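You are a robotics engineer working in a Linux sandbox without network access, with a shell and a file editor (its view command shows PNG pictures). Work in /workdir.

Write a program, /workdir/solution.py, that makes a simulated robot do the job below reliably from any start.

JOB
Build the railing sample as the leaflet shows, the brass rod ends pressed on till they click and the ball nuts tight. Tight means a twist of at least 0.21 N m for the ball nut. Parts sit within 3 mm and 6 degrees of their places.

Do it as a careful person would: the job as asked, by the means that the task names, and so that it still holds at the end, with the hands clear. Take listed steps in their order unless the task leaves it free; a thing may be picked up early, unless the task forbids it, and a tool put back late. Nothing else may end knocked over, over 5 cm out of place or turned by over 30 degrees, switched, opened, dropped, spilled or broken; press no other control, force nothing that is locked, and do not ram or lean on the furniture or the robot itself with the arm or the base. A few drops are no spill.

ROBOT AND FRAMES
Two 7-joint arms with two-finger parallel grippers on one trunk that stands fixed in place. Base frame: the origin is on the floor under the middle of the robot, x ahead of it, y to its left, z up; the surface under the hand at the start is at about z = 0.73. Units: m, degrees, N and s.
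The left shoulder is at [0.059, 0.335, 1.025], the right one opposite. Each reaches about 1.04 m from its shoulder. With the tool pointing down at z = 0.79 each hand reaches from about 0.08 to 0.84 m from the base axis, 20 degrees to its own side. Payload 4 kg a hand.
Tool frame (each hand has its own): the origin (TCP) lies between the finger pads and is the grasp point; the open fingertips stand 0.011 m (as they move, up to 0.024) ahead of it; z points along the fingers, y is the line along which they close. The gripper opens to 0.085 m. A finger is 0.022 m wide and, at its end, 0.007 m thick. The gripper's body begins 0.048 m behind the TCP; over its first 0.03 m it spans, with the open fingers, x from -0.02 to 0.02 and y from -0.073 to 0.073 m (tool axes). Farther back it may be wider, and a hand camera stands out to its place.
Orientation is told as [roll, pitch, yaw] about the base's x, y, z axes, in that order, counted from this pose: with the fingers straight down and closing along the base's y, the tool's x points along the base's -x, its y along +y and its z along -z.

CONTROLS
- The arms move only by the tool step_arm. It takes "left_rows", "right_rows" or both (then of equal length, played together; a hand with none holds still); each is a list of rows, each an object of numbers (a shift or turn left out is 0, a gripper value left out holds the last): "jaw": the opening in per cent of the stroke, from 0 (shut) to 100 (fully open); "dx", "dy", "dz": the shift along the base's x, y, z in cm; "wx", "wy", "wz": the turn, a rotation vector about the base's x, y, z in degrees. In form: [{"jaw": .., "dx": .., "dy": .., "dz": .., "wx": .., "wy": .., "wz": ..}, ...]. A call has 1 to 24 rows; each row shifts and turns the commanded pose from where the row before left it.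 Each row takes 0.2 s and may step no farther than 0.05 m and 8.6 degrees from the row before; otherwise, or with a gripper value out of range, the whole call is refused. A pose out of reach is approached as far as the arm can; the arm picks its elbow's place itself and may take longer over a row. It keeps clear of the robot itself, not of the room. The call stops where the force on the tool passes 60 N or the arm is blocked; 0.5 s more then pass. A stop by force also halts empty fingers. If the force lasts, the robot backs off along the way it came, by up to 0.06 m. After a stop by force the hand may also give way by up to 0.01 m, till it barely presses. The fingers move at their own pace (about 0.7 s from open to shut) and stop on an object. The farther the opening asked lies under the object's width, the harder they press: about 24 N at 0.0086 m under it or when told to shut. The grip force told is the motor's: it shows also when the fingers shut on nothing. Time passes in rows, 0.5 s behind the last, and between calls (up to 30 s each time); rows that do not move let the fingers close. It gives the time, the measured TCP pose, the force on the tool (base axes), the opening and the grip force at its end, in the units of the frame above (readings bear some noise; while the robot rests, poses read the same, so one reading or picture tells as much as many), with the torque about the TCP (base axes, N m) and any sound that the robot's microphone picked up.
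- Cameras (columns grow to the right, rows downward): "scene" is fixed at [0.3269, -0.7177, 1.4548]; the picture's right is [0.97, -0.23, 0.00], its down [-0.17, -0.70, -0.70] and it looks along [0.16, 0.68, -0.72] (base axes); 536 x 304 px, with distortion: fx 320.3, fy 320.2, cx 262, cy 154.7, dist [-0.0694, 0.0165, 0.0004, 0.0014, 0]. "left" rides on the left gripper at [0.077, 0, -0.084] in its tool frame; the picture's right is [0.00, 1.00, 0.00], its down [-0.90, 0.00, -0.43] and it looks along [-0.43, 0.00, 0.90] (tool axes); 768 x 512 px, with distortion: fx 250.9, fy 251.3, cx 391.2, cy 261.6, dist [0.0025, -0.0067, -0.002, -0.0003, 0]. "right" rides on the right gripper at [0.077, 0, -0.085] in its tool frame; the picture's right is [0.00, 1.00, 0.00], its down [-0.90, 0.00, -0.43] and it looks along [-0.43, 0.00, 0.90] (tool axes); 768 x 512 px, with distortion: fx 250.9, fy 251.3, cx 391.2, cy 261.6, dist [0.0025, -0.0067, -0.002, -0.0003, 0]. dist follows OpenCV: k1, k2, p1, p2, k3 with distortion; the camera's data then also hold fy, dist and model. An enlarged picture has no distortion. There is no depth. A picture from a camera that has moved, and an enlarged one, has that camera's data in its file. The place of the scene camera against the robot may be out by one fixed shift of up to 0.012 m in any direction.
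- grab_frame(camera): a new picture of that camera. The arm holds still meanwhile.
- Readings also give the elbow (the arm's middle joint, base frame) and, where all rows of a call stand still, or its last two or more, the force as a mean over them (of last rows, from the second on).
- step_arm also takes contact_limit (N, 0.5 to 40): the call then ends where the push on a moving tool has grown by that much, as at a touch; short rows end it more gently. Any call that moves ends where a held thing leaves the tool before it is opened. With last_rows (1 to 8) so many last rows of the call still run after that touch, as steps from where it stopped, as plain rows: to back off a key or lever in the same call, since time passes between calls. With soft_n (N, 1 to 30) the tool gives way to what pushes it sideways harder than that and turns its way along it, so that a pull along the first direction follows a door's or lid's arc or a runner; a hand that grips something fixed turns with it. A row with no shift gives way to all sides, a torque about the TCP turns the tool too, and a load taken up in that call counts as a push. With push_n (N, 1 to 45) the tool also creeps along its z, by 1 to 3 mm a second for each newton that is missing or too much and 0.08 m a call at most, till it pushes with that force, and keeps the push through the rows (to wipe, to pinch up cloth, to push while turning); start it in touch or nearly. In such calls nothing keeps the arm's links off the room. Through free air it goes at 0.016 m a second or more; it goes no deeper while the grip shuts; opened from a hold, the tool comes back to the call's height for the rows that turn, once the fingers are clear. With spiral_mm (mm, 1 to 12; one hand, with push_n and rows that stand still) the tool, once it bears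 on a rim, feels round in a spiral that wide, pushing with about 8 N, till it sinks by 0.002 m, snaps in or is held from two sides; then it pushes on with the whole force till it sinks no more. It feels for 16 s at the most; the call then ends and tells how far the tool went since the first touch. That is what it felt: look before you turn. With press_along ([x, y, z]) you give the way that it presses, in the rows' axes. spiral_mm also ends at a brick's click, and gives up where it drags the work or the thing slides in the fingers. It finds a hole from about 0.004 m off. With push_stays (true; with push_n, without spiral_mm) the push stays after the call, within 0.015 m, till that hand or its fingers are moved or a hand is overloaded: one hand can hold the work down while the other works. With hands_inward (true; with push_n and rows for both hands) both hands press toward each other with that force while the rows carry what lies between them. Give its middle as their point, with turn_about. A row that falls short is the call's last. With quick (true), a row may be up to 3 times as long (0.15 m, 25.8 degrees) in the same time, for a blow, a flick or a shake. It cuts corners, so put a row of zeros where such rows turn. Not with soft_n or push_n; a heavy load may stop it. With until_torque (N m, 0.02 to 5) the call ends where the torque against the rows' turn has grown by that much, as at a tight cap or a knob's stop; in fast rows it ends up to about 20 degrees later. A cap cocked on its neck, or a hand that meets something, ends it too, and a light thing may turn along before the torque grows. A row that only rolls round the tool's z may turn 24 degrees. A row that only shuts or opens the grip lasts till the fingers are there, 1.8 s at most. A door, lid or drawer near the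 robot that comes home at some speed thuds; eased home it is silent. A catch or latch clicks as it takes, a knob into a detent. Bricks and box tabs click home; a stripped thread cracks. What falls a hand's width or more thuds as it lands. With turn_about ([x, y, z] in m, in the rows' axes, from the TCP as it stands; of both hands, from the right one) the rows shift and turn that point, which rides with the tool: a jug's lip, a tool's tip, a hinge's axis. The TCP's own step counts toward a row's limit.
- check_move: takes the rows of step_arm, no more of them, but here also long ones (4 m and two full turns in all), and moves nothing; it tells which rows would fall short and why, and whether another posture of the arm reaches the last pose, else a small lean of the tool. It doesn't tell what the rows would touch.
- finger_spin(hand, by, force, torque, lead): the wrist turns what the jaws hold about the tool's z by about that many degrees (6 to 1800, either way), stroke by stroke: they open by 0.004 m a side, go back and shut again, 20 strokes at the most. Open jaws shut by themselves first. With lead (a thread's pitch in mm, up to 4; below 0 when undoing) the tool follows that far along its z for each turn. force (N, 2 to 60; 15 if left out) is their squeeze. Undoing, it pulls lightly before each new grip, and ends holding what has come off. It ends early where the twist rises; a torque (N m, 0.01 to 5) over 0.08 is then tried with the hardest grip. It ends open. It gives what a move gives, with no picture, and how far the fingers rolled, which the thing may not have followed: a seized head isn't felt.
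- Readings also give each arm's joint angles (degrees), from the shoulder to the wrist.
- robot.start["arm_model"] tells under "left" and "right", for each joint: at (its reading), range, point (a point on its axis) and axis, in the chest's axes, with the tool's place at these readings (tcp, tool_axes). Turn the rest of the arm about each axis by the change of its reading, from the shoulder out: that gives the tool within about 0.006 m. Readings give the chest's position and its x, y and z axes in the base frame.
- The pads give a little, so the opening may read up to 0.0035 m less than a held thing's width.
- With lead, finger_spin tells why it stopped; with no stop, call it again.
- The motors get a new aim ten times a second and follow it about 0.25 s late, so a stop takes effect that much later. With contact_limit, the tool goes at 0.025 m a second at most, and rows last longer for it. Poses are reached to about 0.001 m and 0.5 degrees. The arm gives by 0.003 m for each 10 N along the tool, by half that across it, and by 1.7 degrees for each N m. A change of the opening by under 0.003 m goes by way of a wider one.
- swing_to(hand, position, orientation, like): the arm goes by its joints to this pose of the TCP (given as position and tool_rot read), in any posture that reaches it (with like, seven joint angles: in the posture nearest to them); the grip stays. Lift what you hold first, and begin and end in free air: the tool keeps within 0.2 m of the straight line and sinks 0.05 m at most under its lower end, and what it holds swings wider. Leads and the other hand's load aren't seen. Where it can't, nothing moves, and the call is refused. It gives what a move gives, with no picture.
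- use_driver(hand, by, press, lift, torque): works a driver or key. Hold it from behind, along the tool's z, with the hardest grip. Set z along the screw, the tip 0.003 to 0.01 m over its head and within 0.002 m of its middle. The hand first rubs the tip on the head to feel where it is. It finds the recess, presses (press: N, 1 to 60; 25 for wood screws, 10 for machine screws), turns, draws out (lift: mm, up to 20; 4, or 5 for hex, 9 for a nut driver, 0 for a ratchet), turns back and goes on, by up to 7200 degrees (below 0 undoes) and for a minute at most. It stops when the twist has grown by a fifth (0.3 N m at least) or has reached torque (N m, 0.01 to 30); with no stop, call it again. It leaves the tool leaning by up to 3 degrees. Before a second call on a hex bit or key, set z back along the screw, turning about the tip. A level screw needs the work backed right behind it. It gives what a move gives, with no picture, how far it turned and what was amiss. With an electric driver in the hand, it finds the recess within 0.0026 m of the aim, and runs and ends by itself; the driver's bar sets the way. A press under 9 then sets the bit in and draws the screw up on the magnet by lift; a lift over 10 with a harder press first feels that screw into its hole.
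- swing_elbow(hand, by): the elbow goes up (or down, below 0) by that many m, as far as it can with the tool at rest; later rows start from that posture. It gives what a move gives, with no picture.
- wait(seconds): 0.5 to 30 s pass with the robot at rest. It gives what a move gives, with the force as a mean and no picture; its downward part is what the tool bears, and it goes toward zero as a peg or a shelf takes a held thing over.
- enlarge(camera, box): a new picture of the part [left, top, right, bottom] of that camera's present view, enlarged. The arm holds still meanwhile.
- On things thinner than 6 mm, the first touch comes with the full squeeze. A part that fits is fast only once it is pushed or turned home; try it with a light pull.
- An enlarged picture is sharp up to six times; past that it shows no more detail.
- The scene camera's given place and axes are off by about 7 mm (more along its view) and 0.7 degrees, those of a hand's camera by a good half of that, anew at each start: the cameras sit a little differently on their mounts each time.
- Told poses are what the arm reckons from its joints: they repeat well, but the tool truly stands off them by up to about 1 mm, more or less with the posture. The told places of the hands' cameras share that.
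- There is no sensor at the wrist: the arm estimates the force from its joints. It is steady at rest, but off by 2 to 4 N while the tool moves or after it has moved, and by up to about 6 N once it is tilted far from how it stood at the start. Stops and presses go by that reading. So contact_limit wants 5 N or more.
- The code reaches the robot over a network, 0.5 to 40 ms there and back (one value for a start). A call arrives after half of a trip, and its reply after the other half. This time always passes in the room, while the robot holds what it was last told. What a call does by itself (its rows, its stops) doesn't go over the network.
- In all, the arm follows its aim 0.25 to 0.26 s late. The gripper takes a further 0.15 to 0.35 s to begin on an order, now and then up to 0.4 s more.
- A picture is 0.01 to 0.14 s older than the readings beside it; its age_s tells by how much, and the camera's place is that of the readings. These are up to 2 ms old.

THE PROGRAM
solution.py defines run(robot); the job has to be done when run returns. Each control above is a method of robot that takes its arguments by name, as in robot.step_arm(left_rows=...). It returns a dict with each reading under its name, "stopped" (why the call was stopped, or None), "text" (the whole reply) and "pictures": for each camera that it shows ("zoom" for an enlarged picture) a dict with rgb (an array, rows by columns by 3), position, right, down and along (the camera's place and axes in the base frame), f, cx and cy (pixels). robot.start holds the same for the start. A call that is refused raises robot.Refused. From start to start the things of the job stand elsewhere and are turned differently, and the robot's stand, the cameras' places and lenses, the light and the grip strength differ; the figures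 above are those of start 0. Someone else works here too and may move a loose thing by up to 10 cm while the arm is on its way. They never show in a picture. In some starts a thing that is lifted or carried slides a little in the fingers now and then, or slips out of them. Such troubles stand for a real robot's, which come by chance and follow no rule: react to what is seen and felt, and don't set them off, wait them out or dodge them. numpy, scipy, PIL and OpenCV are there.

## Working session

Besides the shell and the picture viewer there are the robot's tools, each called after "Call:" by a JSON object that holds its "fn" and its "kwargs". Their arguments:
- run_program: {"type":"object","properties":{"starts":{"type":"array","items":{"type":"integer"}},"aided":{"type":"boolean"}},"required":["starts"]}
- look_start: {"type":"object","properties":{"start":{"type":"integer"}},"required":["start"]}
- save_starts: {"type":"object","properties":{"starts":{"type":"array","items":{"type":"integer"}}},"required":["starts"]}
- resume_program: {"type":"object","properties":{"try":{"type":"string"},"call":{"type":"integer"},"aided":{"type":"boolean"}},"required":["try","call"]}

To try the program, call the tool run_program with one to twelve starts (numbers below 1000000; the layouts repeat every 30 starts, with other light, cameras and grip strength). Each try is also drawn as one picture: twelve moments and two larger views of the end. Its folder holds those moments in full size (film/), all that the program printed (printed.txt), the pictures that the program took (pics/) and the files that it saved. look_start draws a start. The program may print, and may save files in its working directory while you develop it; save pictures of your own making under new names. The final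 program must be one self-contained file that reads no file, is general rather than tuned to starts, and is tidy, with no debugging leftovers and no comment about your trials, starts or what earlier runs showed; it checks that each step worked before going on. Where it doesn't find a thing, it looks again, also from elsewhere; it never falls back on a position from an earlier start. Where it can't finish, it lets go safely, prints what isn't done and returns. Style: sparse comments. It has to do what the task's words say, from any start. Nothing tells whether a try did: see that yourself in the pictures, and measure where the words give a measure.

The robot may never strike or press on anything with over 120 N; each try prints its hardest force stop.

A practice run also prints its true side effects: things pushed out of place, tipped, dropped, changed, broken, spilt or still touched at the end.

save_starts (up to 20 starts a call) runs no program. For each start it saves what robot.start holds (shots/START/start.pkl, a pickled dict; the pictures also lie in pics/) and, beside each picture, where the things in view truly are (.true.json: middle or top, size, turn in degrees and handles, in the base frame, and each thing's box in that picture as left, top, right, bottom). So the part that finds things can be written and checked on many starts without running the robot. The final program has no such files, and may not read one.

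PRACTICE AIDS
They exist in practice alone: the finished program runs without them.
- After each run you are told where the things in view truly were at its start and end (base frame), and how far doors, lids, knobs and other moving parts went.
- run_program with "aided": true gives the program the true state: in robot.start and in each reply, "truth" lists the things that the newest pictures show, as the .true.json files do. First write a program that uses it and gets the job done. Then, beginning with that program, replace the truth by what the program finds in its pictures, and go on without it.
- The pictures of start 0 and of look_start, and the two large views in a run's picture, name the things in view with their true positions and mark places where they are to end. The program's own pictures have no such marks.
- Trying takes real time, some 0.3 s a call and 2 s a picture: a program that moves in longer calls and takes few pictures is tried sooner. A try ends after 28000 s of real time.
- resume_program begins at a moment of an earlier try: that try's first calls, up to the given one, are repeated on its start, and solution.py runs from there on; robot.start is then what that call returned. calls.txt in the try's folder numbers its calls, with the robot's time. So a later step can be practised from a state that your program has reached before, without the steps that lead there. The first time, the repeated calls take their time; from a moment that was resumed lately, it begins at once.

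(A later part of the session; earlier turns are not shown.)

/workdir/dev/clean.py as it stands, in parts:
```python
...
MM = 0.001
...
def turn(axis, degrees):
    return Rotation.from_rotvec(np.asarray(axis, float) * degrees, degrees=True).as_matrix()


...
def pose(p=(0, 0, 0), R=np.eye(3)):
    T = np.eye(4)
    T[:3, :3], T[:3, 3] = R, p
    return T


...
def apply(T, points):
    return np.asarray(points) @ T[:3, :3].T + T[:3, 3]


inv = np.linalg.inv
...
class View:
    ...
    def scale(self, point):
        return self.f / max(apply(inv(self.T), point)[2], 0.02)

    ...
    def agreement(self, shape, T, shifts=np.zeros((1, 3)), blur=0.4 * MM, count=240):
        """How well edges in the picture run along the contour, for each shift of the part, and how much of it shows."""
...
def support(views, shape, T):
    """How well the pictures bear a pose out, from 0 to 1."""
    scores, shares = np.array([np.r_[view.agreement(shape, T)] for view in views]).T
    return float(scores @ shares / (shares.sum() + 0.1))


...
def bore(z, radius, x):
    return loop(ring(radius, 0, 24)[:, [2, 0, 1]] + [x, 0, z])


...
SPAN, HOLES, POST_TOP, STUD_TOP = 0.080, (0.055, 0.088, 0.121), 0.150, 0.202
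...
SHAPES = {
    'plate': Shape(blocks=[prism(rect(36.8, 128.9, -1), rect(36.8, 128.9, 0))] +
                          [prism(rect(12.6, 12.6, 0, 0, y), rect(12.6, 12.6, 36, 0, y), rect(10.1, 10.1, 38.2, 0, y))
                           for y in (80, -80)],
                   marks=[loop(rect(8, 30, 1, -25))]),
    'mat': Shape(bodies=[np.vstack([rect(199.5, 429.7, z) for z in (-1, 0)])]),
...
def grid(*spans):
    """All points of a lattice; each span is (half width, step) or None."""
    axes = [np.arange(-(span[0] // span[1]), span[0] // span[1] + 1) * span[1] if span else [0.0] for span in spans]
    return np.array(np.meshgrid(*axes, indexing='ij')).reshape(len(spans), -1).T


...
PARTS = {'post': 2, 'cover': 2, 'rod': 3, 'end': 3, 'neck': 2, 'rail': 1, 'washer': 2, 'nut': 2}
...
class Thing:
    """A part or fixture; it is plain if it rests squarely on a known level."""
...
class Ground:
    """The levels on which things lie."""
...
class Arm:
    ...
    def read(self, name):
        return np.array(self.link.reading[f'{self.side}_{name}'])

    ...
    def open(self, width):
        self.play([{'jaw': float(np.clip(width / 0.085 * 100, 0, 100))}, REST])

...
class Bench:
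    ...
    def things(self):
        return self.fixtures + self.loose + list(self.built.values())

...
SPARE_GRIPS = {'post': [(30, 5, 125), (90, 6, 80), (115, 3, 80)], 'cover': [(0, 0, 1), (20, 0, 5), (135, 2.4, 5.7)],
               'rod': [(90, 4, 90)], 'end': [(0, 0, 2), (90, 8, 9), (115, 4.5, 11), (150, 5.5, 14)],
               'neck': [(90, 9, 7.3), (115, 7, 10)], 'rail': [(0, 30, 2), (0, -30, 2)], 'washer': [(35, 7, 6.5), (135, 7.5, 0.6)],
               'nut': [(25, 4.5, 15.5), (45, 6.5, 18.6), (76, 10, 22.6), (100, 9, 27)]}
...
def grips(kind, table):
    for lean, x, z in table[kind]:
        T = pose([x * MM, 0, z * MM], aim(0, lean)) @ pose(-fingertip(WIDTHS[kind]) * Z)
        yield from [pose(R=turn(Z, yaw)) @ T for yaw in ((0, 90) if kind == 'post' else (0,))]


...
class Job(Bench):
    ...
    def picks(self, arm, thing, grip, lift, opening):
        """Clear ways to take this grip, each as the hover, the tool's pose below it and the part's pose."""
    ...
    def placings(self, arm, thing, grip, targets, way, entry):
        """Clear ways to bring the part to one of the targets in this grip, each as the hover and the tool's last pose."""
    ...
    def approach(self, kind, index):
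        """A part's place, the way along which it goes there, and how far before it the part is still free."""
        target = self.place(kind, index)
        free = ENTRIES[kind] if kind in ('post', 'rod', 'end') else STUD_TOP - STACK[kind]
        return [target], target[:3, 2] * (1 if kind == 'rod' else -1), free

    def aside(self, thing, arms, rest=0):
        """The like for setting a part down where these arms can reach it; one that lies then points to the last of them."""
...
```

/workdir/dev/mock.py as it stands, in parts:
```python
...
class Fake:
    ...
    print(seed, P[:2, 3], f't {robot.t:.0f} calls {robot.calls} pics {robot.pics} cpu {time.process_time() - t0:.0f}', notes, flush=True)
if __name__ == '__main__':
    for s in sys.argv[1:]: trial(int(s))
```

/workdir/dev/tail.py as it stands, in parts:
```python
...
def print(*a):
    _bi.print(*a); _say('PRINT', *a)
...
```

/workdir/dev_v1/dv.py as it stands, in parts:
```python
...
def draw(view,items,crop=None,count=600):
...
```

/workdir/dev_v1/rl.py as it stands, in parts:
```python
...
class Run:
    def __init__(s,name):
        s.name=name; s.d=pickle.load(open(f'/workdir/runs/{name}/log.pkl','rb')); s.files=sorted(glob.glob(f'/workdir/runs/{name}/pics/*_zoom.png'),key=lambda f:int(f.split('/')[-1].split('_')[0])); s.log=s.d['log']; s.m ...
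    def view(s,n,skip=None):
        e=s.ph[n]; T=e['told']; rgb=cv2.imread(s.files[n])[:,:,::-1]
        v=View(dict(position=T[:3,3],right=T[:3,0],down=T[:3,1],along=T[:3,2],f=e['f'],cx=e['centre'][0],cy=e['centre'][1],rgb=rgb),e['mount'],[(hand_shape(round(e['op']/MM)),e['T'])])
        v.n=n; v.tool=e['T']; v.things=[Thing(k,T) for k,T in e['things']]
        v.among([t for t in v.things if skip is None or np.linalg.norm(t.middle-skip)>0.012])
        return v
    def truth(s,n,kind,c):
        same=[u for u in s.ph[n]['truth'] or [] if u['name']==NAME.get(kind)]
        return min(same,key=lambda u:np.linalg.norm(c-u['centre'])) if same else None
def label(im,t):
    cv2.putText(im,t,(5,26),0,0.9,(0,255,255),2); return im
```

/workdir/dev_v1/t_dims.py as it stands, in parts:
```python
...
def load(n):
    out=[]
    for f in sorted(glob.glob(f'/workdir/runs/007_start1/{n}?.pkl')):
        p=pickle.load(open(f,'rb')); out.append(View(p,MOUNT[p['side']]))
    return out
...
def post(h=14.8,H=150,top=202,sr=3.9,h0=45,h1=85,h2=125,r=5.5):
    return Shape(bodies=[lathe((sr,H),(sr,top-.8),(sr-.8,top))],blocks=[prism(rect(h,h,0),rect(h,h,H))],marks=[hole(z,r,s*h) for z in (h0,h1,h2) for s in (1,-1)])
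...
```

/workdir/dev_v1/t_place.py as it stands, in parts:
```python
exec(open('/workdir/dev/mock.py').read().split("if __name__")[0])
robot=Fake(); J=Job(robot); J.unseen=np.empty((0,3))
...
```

```bash
cd /workdir; cat > dev/state.py <<'E'
# rebuild a Job from a photo of a real run (planning only)
import sys
_argv, sys.argv = sys.argv, sys.argv[:1]
exec(open('/workdir/dev/mock.py').read().replace("if __name__ == '__main__':","if False:"))
sys.argv=_argv
def state(name,n,built=()):
    d=pickle.load(open(f'/workdir/runs/{name}/log.pkl','rb')); J=Job(Fake()); things=[Thing(k,T) for k,T in d['photos'][n]['things']]
    J.mat=Thing('mat',d['mat']); J.plate=things[0]; J.ground=Ground(J.mat,J.plate); J.unseen=np.empty((0,3))
    J.fixtures=[t for t in things if t.kind not in PARTS]; parts=[t for t in things if t.kind in PARTS]
    nb=len(built); J.loose=parts[:len(parts)-nb]; J.built=dict(zip(built,parts[len(parts)-nb:]))
    return J
E
cat > /tmp/a.py <<'E'
exec(open('/workdir/dev/state.py').read())
for name in ('024_start1','024_start7'):
    J=state(name,32,[('post',0)]); post=[t for t in J.loose if t.kind=='post'][0]; print(name,post.T)
    for arm in J.arms:
        for g,grip in zip([a for a in SPARE_GRIPS['post'] for _ in (0,1)],grips('post',SPARE_GRIPS)):
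            c,o=J.picks(arm,post,grip,6*MM,.039); c2,_=J.picks(arm,post,grip,6*MM,.046)
            print(arm.side,g,round(c,1),round(c2,1),[ (len(cs[0]),round(J.placings(arm,post,grip,*cs)[0],1)) for cs in (J.aside(post,(arm,J.right),0),J.aside(post,(arm,J.right),1),J.approach('post',1))])
E
python /tmp/a.py
```

```text
024_start1 [[-0.38   0.     0.925  0.411]
 [ 0.925  0.     0.38  -0.016]
 [-0.     1.    -0.     0.769]
 [ 0.     0.     0.     1.   ]]
left (30, 5, 125) inf inf [(16, np.float64(0.0)), (0, inf), (1, np.float64(0.0))]
left (30, 5, 125) inf inf [(16, np.float64(0.0)), (0, inf), (1, np.float64(0.0))]
left (90, 6, 80) inf inf [(16, inf), (0, inf), (1, inf)]
left (90, 6, 80) 3.2 3.2 [(16, inf), (0, inf), (1, inf)]
left (115, 3, 80) inf inf [(16, inf), (0, inf), (1, inf)]
left (115, 3, 80) 0.0 0.0 [(16, inf), (0, inf), (1, inf)]
right (30, 5, 125) inf inf [(16, np.float64(0.0)), (2, np.float64(0.0)), (1, np.float64(0.0))]
right (30, 5, 125) inf inf [(16, np.float64(0.0)), (2, inf), (1, np.float64(0.0))]
right (90, 6, 80) inf inf [(16, inf), (2, np.float64(0.0)), (1, inf)]
right (90, 6, 80) 3.2 3.2 [(16, inf), (2, inf), (1, inf)]
right (115, 3, 80) inf inf [(16, inf), (2, np.float64(0.0)), (1, inf)]
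right (115, 3, 80) 0.0 0.0 [(16, inf), (2, inf), (1, inf)]
024_start7 [[-0.538 -0.101  0.837  0.467]
 [ 0.842 -0.112  0.527 -0.121]
 [ 0.04   0.989  0.145  0.757]
 [ 0.     0.     0.     1.   ]]
left (30, 5, 125) inf inf [(16, np.float64(0.0)), (2, np.float64(11.2)), (1, np.float64(0.0))]
left (30, 5, 125) inf inf [(16, np.float64(0.0)), (2, inf), (1, np.float64(0.0))]
left (90, 6, 80) inf inf [(16, inf), (2, np.float64(0.0)), (1, inf)]
left (90, 6, 80) 1.6 1.2 [(16, inf), (2, inf), (1, inf)]
left (115, 3, 80) inf inf [(16, inf), (2, np.float64(0.0)), (1, inf)]
left (115, 3, 80) 4.0 3.5 [(16, inf), (2, inf), (1, inf)]
right (30, 5, 125) inf inf [(16, np.float64(0.0)), (3, np.float64(0.0)), (1, np.float64(0.0))]
right (30, 5, 125) inf inf [(16, np.float64(0.0)), (3, inf), (1, np.float64(0.0))]
right (90, 6, 80) inf inf [(16, inf), (3, np.float64(0.0)), (1, inf)]
right (90, 6, 80) 1.6 1.2 [(16, inf), (3, inf), (1, inf)]
right (115, 3, 80) inf inf [(16, inf), (3, np.float64(0.0)), (1, inf)]
right (115, 3, 80) 4.0 3.5 [(16, inf), (3, inf), (1, inf)]
```

```bash
cd /workdir; cat dev/k_kin.py; cat dev/ed.py; cat dev/t_find.py; cat dev/lib.py; ls runs | tr '\n' ' '
```

```text
from collections import namedtuple
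from contextlib import suppress
from copy import copy
from functools import cached_property, lru_cache
from itertools import product

import numpy as np
import cv2
from scipy import ndimage
from scipy.spatial import ConvexHull, cKDTree
from scipy.spatial.transform import Rotation

MM = 0.001
X, Y, Z = np.eye(3)
DOWN = np.diag([-1.0, 1.0, -1.0])


def turn(axis, degrees):
    return Rotation.from_rotvec(np.asarray(axis, float) * degrees, degrees=True).as_matrix()


def rotvec(R):
    return Rotation.from_matrix(R).as_rotvec()


def unit(v):
    return v / np.maximum(np.linalg.norm(v, axis=-1, keepdims=True), 1e-12)


def aim(yaw, lean=0.0):
    """Tool pointing down; a positive lean lowers the camera and swings the fingers away from it."""
    return turn(Z, yaw) @ turn(Y, -lean) @ DOWN


def pose(p=(0, 0, 0), R=np.eye(3)):
    T = np.eye(4)
    T[:3, :3], T[:3, 3] = R, p
    return T


def shifted(T, d):
    return pose(T[:3, 3] + d, T[:3, :3])


def apply(T, points):
    return np.asarray(points) @ T[:3, :3].T + T[:3, 3]


inv = np.linalg.inv


class Chain:
    """Kinematics of one arm, for batches of postures (radians)."""

    def __init__(self, start, side):
        model = start['arm_model'][side]
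        chest = pose(start['chest position'], np.array(start['chest axes']).T)
        self.at = np.radians(model['at'])
        self.low, self.high = np.radians(model['range']).T
        self.points = apply(chest, model['point'])
        self.axes = unit(np.array(model['axis']) @ chest[:3, :3].T)
        self.tool = chest @ pose(model['tcp'], Rotation.from_matrix(np.array(model['tool_axes']).T).as_matrix())
        self.cross = np.array([np.cross(np.eye(3), a) for a in self.axes])
        T, points, axes = self.forward(np.zeros((1, 7)))
        self.sense = np.sign(axes[0].sum(axis=1))
        self.upright = T[0, :3, :3]
        self.shoulder = points[0, 1]
        self.upper, self.fore, self.hand = np.diff(np.r_[points[0, 1::2, 2], T[0, 2, 3]])
        self.outward = np.sign(self.shoulder[1])

    def forward(self, q):
        """Tool poses, joint points and joint axes."""
        n = len(q)
        R, t = np.tile(np.eye(3), (n, 1, 1)), np.zeros((n, 3))
        points, axes = np.empty((n, 7, 3)), np.empty((n, 7, 3))
        sin, cos = np.sin(q - self.at), np.cos(q - self.at)
        for j, K in enumerate(self.cross):
            points[:, j], axes[:, j] = R @ self.points[j] + t, R @ self.axes[j]
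            R = R @ (np.eye(3) + sin[:, j, None, None] * K + (1 - cos[:, j, None, None]) * (K @ K))
            t = points[:, j] - R @ self.points[j]
        T = np.tile(np.eye(4), (n, 1, 1))
        T[:, :3, :3], T[:, :3, 3] = R @ self.tool[:3, :3], R @ self.tool[:3, 3] + t
        return T, points, axes

    def follow(self, q, paths):
        """Postures [path, step, joint] along tool paths, moving the joints as little as can be."""
        postures = []
        for goal in paths.swapaxes(0, 1):
            for _ in range(2):
                T, points, axes = self.forward(q)
                J = np.concatenate([np.cross(axes, T[:, None, :3, 3] - points), axes], axis=2)
                error = np.c_[goal[:, :3, 3] - T[:, :3, 3], np.cross(T[:, :3, :3], goal[:, :3, :3], axis=1).sum(axis=2) / 2]
                q = q + (J @ np.linalg.solve(J.swapaxes(1, 2) @ J + 1e-5 * np.eye(6), error[..., None]))[..., 0]
            postures.append(q)
        return np.stack(postures, axis=1)

    def room(self, q):
        """Degrees left to the nearest joint stop, straight elbow or straight wrist."""
        stops = np.minimum(q - self.low, self.high - q).min(axis=-1)
        bends = np.minimum(q[..., 3] - np.radians(22), np.abs(q[..., 5]) - np.radians(10))
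        return np.nan_to_num(np.degrees(np.minimum(stops, bends)), nan=-90)

    def inverse(self, T, swivel, flip):
        """Postures [pose, option, joint] for elbow swivels and wrist flips; NaN where out of reach."""
        line = T[:, :3, 3] - self.hand * T[:, :3, 2] - self.shoulder
        far = np.linalg.norm(line, axis=1, keepdims=True)
        n = line / far
        out = unit(np.cross(Z, n))
        up = np.cross(n, out)
        along = (self.upper ** 2 - self.fore ** 2 + far ** 2) / (2 * far)
        across = np.sqrt(np.where(along < self.upper, self.upper ** 2 - along ** 2, np.nan))
        swivel = swivel[:, None] * self.outward
        elbow = (along * n)[:, None] + across[:, None] * (np.cos(swivel) * up[:, None] + np.sin(swivel) * out[:, None])
        angles, R = [], np.eye(3)
        for link, sign in ((elbow, 1), (line[:, None] - elbow, 1), (T[:, None, :3, 2], flip)):
            v = np.einsum('...ji,...j->...i', R, unit(link))
            a, b = np.arctan2(sign * v[..., 1], sign * v[..., 0]), sign * np.arccos(np.clip(v[..., 2], -1, 1))
            ca, sa, cb, sb = np.cos(a), np.sin(a), np.cos(b), np.sin(b)
            R = R @ np.stack([ca * cb, -sa, ca * sb, sa * cb, ca, sa * sb, -sb, 0 * a, cb], -1).reshape(a.shape + (3, 3))
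            angles += [a, b]
        rest = R.swapaxes(-1, -2) @ T[:, None, :3, :3] @ self.upright.T
        return np.stack(angles + [np.arctan2(rest[..., 1, 0], rest[..., 0, 0])], -1) * self.sense
def sub(s,a,b,n=1):
    assert s.count(a)>=1,(a,s.count(a))
    assert n!=1 or s.count(a)==1,(a,s.count(a))
    return s.replace(a,b)
def between(s,a,b,new):
    i=s.index(a); j=s.index(b,i) if b else len(s); return s[:i]+new+s[j:]
exec(open('/workdir/dev/lib.py').read())
cal=pickle.load(open('/workdir/dev/cal.pkl','rb'))
NAME={'post':'square post','rail':'handrail','rod':'cross rod','cover':'square cover','washer':'stepped washer','nut':'ball nut','neck':'brass neck','end':'brass rod end'}
WANT={k:n for k,n in PARTS.items() if k!='rod'}|{'full rack':1,'block':2}
def tell(t,truth,P):
    c,T=t.middle,t.T; tilt=np.degrees(np.arccos(np.clip(T[2,2],-1,1))); same=[u for u in truth if u['name']==NAME.get(t.kind)]
    if same:
        u=min(same,key=lambda u:np.linalg.norm(c-u['centre'])); e=np.linalg.norm(c-u['centre'])/MM
        yaw=(np.degrees(np.arctan2(T[1,0],T[0,0]))-u['yaw']+45)%(90 if t.kind=='cover' else 180)-45
        if e<20: return f"{t.score:.2f}"+(f"e{e:.0f}" if e>2.5 else '')+(f"t{tilt:.0f}/{u['tilt']}" if abs(tilt-u['tilt'])>3 or 5<tilt and t.kind!='rod' else '')+(f"y{yaw:.0f}" if t.kind in('post','cover','rail') and abs(yaw)>2 else '')
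    return f"{t.score:.2f}"+(f"@{c[0]-P[0,3]:.3f},{c[1]-P[1,3]:.3f}"+(f"t{tilt:.0f}" if tilt>5 else '') if same or 'rack' in t.kind else '')+(f'y{np.degrees(np.arctan2(T[1,0],T[0,0])):.0f}' if 'rack' in t.kind else '')
if __name__=='__main__':
  for s in map(int,sys.argv[1:]):
    d=load(s); truth=d['log'][9]['truth']; P=cal[s]['left'][1]; t0=time.process_time()
    V=[toview(e,cal[s][e['side']][0]) for e in d['log'] if e['tag'][:3]=='sur']
    mat,leaf=furnish(V,P)
    C=Chart(V,mat,mat[:2,3]-[0.22,0.68],mat[:2,3]+[0.38,0.68])
    F=C.search(WANT,[Thing('plate',P),leaf])
    print(s,f'{time.process_time()-t0:.0f}s',(mat[:2,3]-P[:2,3]).round(3),' | '.join(k+' '+' '.join(tell(t,truth,P) for t in F if t.kind==k)+' MISSING'*(sum(t.kind==k for t in F)<n) for k,n in (WANT).items()))
import sys, pickle, time, json
sys.path.insert(0,'/workdir/dev')
exec(open('/workdir/dev/dv.py').read())
for f in ('k_parts','k_find','k_arm'): exec(open(f'/workdir/dev/{f}.py').read())
def toview(e,mount=np.eye(4)):
    T=e['told']
    return View(dict(position=T[:3,3],right=T[:3,0],down=T[:3,1],along=T[:3,2],f=e['f'],cx=e['centre'][0],cy=e['centre'][1],rgb=e['rgb']),mount,[(hand_shape(85),e['T'])])
def load(s): return pickle.load(open(f'/workdir/runs/022_start{s}/log.pkl','rb'))
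002_start1 003_start0 004_start0 005_start0 006_start1 007_start1 008_start1 009_start1 010_start3 010_start4 010_start5 010_start9 011_start1 012_start1 013_start1 014_start1 015_start1 016_start1 017_start1 018_start1 019_start1 020_start1 021_start1 022_start0 022_start1 022_start2 022_start3 022_start4 022_start5 022_start6 022_start7 022_start8 022_start9 023_start0 023_start1 023_start3 023_start9 024_start0 024_start1 024_start3 024_start4 024_start7 024_start9 
```

```bash
cd /workdir; cat > dev/t_holes.py <<'E'
exec(open('/workdir/dev/rl.py').read())
BORES=copy(SHAPES['post']); BORES.bodies,BORES.marks=[],np.vstack([bore(z,5.4,x) for z in (55,88,121) for x in (14.8,-14.8)])*MM
def vote(view,T):
    eye=apply(inv(T),view.eye)-[0,0,HOLES[1]]
    size=max(abs(eye[0])-0.015,0)/np.linalg.norm(eye)*0.011*view.scale(apply(T,HOLES[1]*Z))
    a,share=view.agreement(BORES,T,grid((1,1),(1,1),(1,1))*0.6*MM)
    return a.max(),share,size
for name in sorted(n.split('/')[-1] for n in glob.glob('/workdir/runs/02[3-9]_*')):
    R=Run(name); seen=set()
    for e in R.log:
        if e[0] in('weigh','study','regrip') and e[2]=='post':
            T=e[4]@e[5] if e[0]=='regrip' else e[5]; c=apply(T,SHAPES['post'].middle); u=R.truth(e[1][-1],'post',c)
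            if np.linalg.norm(u['centre']-c)>0.004: continue
            if T[2,2]>.9:
                d=(np.degrees(np.arctan2(T[1,0],T[0,0]))-u['yaw']+45)%180-45
                tag='ok' if abs(d)<20 else 'WRONG'
            else: tag='lying'
            for n in e[1]:
                if n in seen or tag=='lying' and len(seen)>7: continue
                seen.add(n); v=R.view(n,c)
                print(name,e[0],n,tag,'as is %.2f %.1f %4.0f'%vote(v,T),'| turned %.2f %.1f %4.0f'%vote(v,T@pose(R=turn(Z,90))))
E
python dev/t_holes.py
```

```text
023_start0 weigh 19 ok as is 0.71 1.0    9 | turned 0.19 1.0    1
023_start0 weigh 20 WRONG as is 0.00 0.0    0 | turned 0.54 1.0    9
023_start0 regrip 21 ok as is 0.66 1.0    9 | turned 0.00 0.0    0
023_start0 study 23 ok as is 0.65 1.0    8 | turned 0.02 1.0    3
023_start0 study 24 ok as is 0.53 1.0    4 | turned 0.01 1.0    7
023_start0 study 25 ok as is 0.55 1.0    4 | turned 0.42 1.0    1
023_start0 weigh 26 ok as is 0.52 1.0    4 | turned 0.00 1.0    7
023_start0 weigh 27 WRONG as is 0.00 0.0    0 | turned 0.62 1.0    8
023_start0 regrip 28 ok as is 0.58 1.0    9 | turned 0.00 0.0    0
023_start1 weigh 19 ok as is 0.34 1.0    5 | turned 0.00 1.0    7
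023_start1 weigh 20 ok as is 0.00 0.0    0 | turned 0.00 1.0   15
023_start1 regrip 21 ok as is 0.00 0.0    0 | turned 0.01 1.0   21
023_start1 weigh 23 ok as is 0.81 1.0    0 | turned 0.00 1.0   10
023_start1 weigh 24 WRONG as is 0.00 0.0    0 | turned 0.65 1.0    9
023_start1 regrip 25 ok as is 0.66 1.0    9 | turned 0.00 0.0    0
023_start3 weigh 19 ok as is 0.27 1.0    4 | turned 0.01 1.0    7
023_start3 weigh 20 ok as is 0.77 1.0    7 | turned 0.00 1.0    4
023_start3 weigh 21 ok as is 0.65 1.0    8 | turned 0.00 0.0    0
023_start3 regrip 22 ok as is 0.71 1.0    9 | turned 0.00 0.0    0
023_start3 study 24 lying as is 0.42 1.0    4 | turned 0.00 1.0   18
023_start3 study 25 lying as is 0.67 1.0    7 | turned 0.00 1.0   25
023_start3 study 26 lying as is 0.56 1.0    2 | turned 0.00 1.0   17
023_start3 study 27 lying as is 0.60 1.0    2 | turned 0.00 1.0   17
023_start3 regrip 31 ok as is 0.00 0.0    0 | turned 0.01 1.0   15
023_start3 weigh 32 ok as is 0.00 0.0    0 | turned 0.00 1.0   10
023_start3 weigh 33 WRONG as is 0.00 0.0    0 | turned 0.67 1.0    8
023_start3 regrip 34 ok as is 0.50 1.0    9 | turned 0.00 0.0    0
023_start9 weigh 19 ok as is 0.23 1.0    3 | turned -0.00 1.0    8
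023_start9 weigh 20 WRONG as is 0.00 0.0    0 | turned 0.65 1.0    9
023_start9 regrip 21 ok as is 0.48 1.0    9 | turned 0.00 0.0    0
023_start9 weigh 23 ok as is 0.24 1.0    5 | turned 0.00 1.0    7
023_start9 weigh 24 ok as is 0.45 1.0    8 | turned -0.01 1.0    3
023_start9 weigh 25 WRONG as is 0.00 0.0    0 | turned 0.34 1.0    9
023_start9 regrip 26 ok as is 0.63 1.0    9 | turned 0.00 0.0    0
024_start0 weigh 19 ok as is 0.72 1.0    9 | turned 0.16 1.0    1
024_start0 weigh 20 ok as is 0.54 1.0    9 | turned 0.00 0.0    0
024_start0 regrip 21 ok as is 0.64 1.0    9 | turned 0.00 0.0    0
024_start0 study 23 ok as is 0.64 1.0    8 | turned 0.02 1.0    3
024_start0 study 24 ok as is 0.52 1.0    4 | turned 0.01 1.0    7
024_start0 study 25 ok as is 0.47 1.0    4 | turned 0.39 1.0    1
024_start0 weigh 26 ok as is 0.50 1.0    4 | turned 0.00 1.0    7
024_start0 weigh 27 ok as is 0.59 1.0    8 | turned 0.00 0.0    0
024_start0 regrip 28 ok as is 0.58 1.0    9 | turned 0.00 0.0    0
024_start1 weigh 19 ok as is 0.59 1.0    8 | turned 0.01 1.0    3
024_start1 weigh 20 ok as is 0.76 1.0   15 | turned 0.00 0.0    0
024_start1 weigh 25 ok as is 0.00 0.0    0 | turned 0.00 1.0   10
024_start1 weigh 26 ok as is 0.87 1.0   15 | turned 0.00 0.0    0
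024_start1 regrip 27 ok as is 0.94 1.0   21 | turned 0.00 0.0    0
024_start1 study 29 lying as is 0.52 1.0    7 | turned 0.00 1.0   22
024_start1 study 30 lying as is 0.29 1.0    4 | turned 0.01 1.0   18
024_start1 study 31 lying as is 0.68 1.0    6 | turned 0.01 1.0   21
024_start3 weigh 19 ok as is 0.29 1.0    4 | turned 0.01 1.0    7
024_start3 weigh 20 ok as is 0.79 1.0    7 | turned 0.00 1.0    4
024_start3 weigh 21 ok as is 0.69 1.0    8 | turned 0.00 0.0    0
024_start3 regrip 22 ok as is 0.68 1.0    9 | turned 0.00 0.0    0
024_start3 study 24 lying as is 0.42 1.0    4 | turned 0.00 1.0   18
024_start3 study 25 lying as is 0.68 1.0    7 | turned 0.00 1.0   25
024_start3 study 26 lying as is 0.56 1.0    2 | turned 0.00 1.0   17
024_start3 study 27 lying as is 0.58 1.0    2 | turned 0.00 1.0   17
024_start3 regrip 31 ok as is 0.00 0.0    0 | turned 0.00 1.0   15
024_start3 weigh 32 ok as is 0.00 0.0    0 | turned 0.01 1.0   10
024_start3 weigh 33 ok as is 0.67 1.0    8 | turned 0.00 0.0    0
024_start3 regrip 34 ok as is 0.68 1.0    9 | turned 0.00 0.0    0
024_start4 weigh 19 WRONG as is 0.00 0.0    0 | turned 0.53 1.0    9
024_start4 weigh 20 ok as is 0.00 0.0    0 | turned 0.03 1.0    8
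024_start4 regrip 21 WRONG as is 0.00 1.0    8 | turned 0.00 0.0    0
024_start4 weigh 23 ok as is 0.00 0.0    0 | turned 0.01 1.0    9
024_start4 weigh 24 ok as is 0.62 1.0    8 | turned 0.00 0.0    0
024_start4 regrip 25 ok as is 0.56 1.0    9 | turned 0.00 0.0    0
024_start7 weigh 19 ok as is 0.67 1.0    9 | turned 0.42 1.0    0
024_start7 weigh 20 WRONG as is 0.00 0.0    0 | turned 0.47 1.0    8
024_start7 weigh 25 ok as is 0.26 1.0    3 | turned 0.00 1.0    8
024_start7 weigh 26 ok as is 0.89 1.0   14 | turned 0.00 0.0    0
024_start7 regrip 27 ok as is 0.93 1.0   22 | turned 0.00 0.0    0
024_start7 study 29 lying as is 0.97 1.0    0 | turned 0.00 1.0   19
024_start7 study 30 lying as is 0.68 1.0   10 | turned -0.00 1.0   24
024_start7 study 31 lying as is 0.00 0.0    0 | turned 0.00 1.0   16
024_start9 weigh 19 ok as is 0.23 1.0    3 | turned -0.00 1.0    8
024_start9 weigh 20 ok as is 0.61 1.0    9 | turned 0.00 0.0    0
024_start9 regrip 21 ok as is 0.64 1.0    9 | turned 0.00 0.0    0
024_start9 weigh 23 ok as is 0.17 1.0    3 | turned 0.01 1.0    8
024_start9 weigh 24 ok as is 0.35 1.0    9 | turned 0.00 0.0    0
024_start9 regrip 25 ok as is 0.57 1.0    9 | turned 0.00 0.0    0
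```

```bash
cd /workdir; cat > /tmp/a.py <<'E'
exec(open('/workdir/dev/rl.py').read())
ims=[]
R=Run('024_start0')
e=[e for e in R.log if e[0]=='weigh' and e[1]==[30,31]][0]
c=apply(e[5],SHAPES['cover'].middle)
for n in (30,31):
    v=R.view(n,c); ims.append(label(draw(v,[(SHAPES['cover'],e[5])]),f'{n} {support([v],SHAPES["cover"],e[5]):.2f}'))
for n in (63,66):
    ims.append(label(cv2.imread(R.files[n]),str(n)))
print([ (u['name'],np.round(u['centre'],3),u['tilt']) for u in R.ph[66]['truth'] if 'end' in u['name']])
R=Run('024_start9')
for n in (38,54): ims.append(label(cv2.imread(R.files[n]),str(n)))
ims=[cv2.resize(i,(640,427)) for i in ims]
cv2.imwrite('/workdir/pics/a.png',np.vstack([np.hstack(ims[k:k+3]) for k in (0,3)]))
E
python /tmp/a.py; grep -n 'INSTALL end 2' -A22 runs/024_start0/log.txt | cut -c1-150
```

```text
[('brass rod end', array([ 0.288, -0.224,  0.752]), 0), ('brass rod end', array([ 0.796, -0.385,  0.74 ]), 90)]
137:   624 c331 p79 INSTALL end 2 cpu 82
138-   636 c337 p82   study end [79, 80, 81] 0.76 True err [-1.7 -0.1 -0.1] tilt 90/90
139-   636 c337 p82   plan right end  [ 794.3 -385.1  739.9] (3, 45, 1, 36)
140-   639 c339 p83   weigh end [82] 0.82 moved [ 0.5  0.6 -0. ] err [-1.2  0.4 -0.1] tilt 90/90
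141-   639 c339 p83   plan right end  [ 794.8 -384.6  739.9] (3, 45, 1, 36)
142-   644 c342 p84   weigh end [82, 83] 0.82 moved [-0.7  0.  -0. ] err [-1.9  0.4 -0.1] tilt 90/90
143-   649 c346 p84   advance True gap 0.6 off [ 0.4 -0.6  0.6] F [ 2.2 -0.6  1.6] 
144-   663 c352 p84   advance True gap 0.2 off [ 1.   0.2 -0.3] F [-0.7  3.4 -1.9] stop
145-   663 c353 p85   regrip end 84 shift [0.1 0.  0. ] turn [-0.  0.  0.] sup 0.35>0.36 err [ 0.3 -0.3  1.9] tilt 90/90
146-   669 c357 p85   reply ['the right tool went since the first touch: [0.0001, 0.0012, 0.001]', 'heard: snap', 'stopped in row 2 (right hand): it s
147-   670 c358 p85   squeeze 1 gap 241.2 3.5 -2.9
148-   671 c359 p85   squeeze -1 gap 241.4 1.4 -1.6
149-   682 c365 p86   gauge right 85 moved [-0.1 -0.2] yaw -0.07 sup 0.78 top [-0.  -0.4] top [ 0.4 -0.1]
150-   682 c365 p86   shown end 85 0.71 err [-0.3 -0.8  0.6] tilt 90/90
151-   682 c365 p86 INSTALL neck 0 cpu 87
152-   682 c365 p86   plan right neck  [ 283.2 -382.1  749. ] (5, 15, 3, 41)
153-   682 c365 p86   plan left neck  [ 283.2 -382.1  749. ] (3, 15, 3, 41)
154-   682 c365 p86   plan right neck  [224.2 -73.1 749. ] (2, 0, 11, 41)
155-   682 c365 p86   plan left neck  [224.2 -73.1 749. ] (0, 0, 12, 41)
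156-   692 c368 p87   gauge left 86 moved [1.5 1.5] yaw -0.08 sup 0.75 top [-0.4 -0.2] top [-0.3 -0.2]
157-   696 c370 p88   weigh neck [87] 1.06 moved [0.7 0.5 0. ] err [-0.   0.5  0. ] tilt 0/0
158-   696 c370 p88   plan left neck  [225.  -72.5 749. ] (0, 0, 12, 41)
159-   700 c373 p89   weigh neck [87, 88] 1.08 moved [-0.1 -0.1  0. ] err [-0.2  0.3  0. ] tilt 0/0
```

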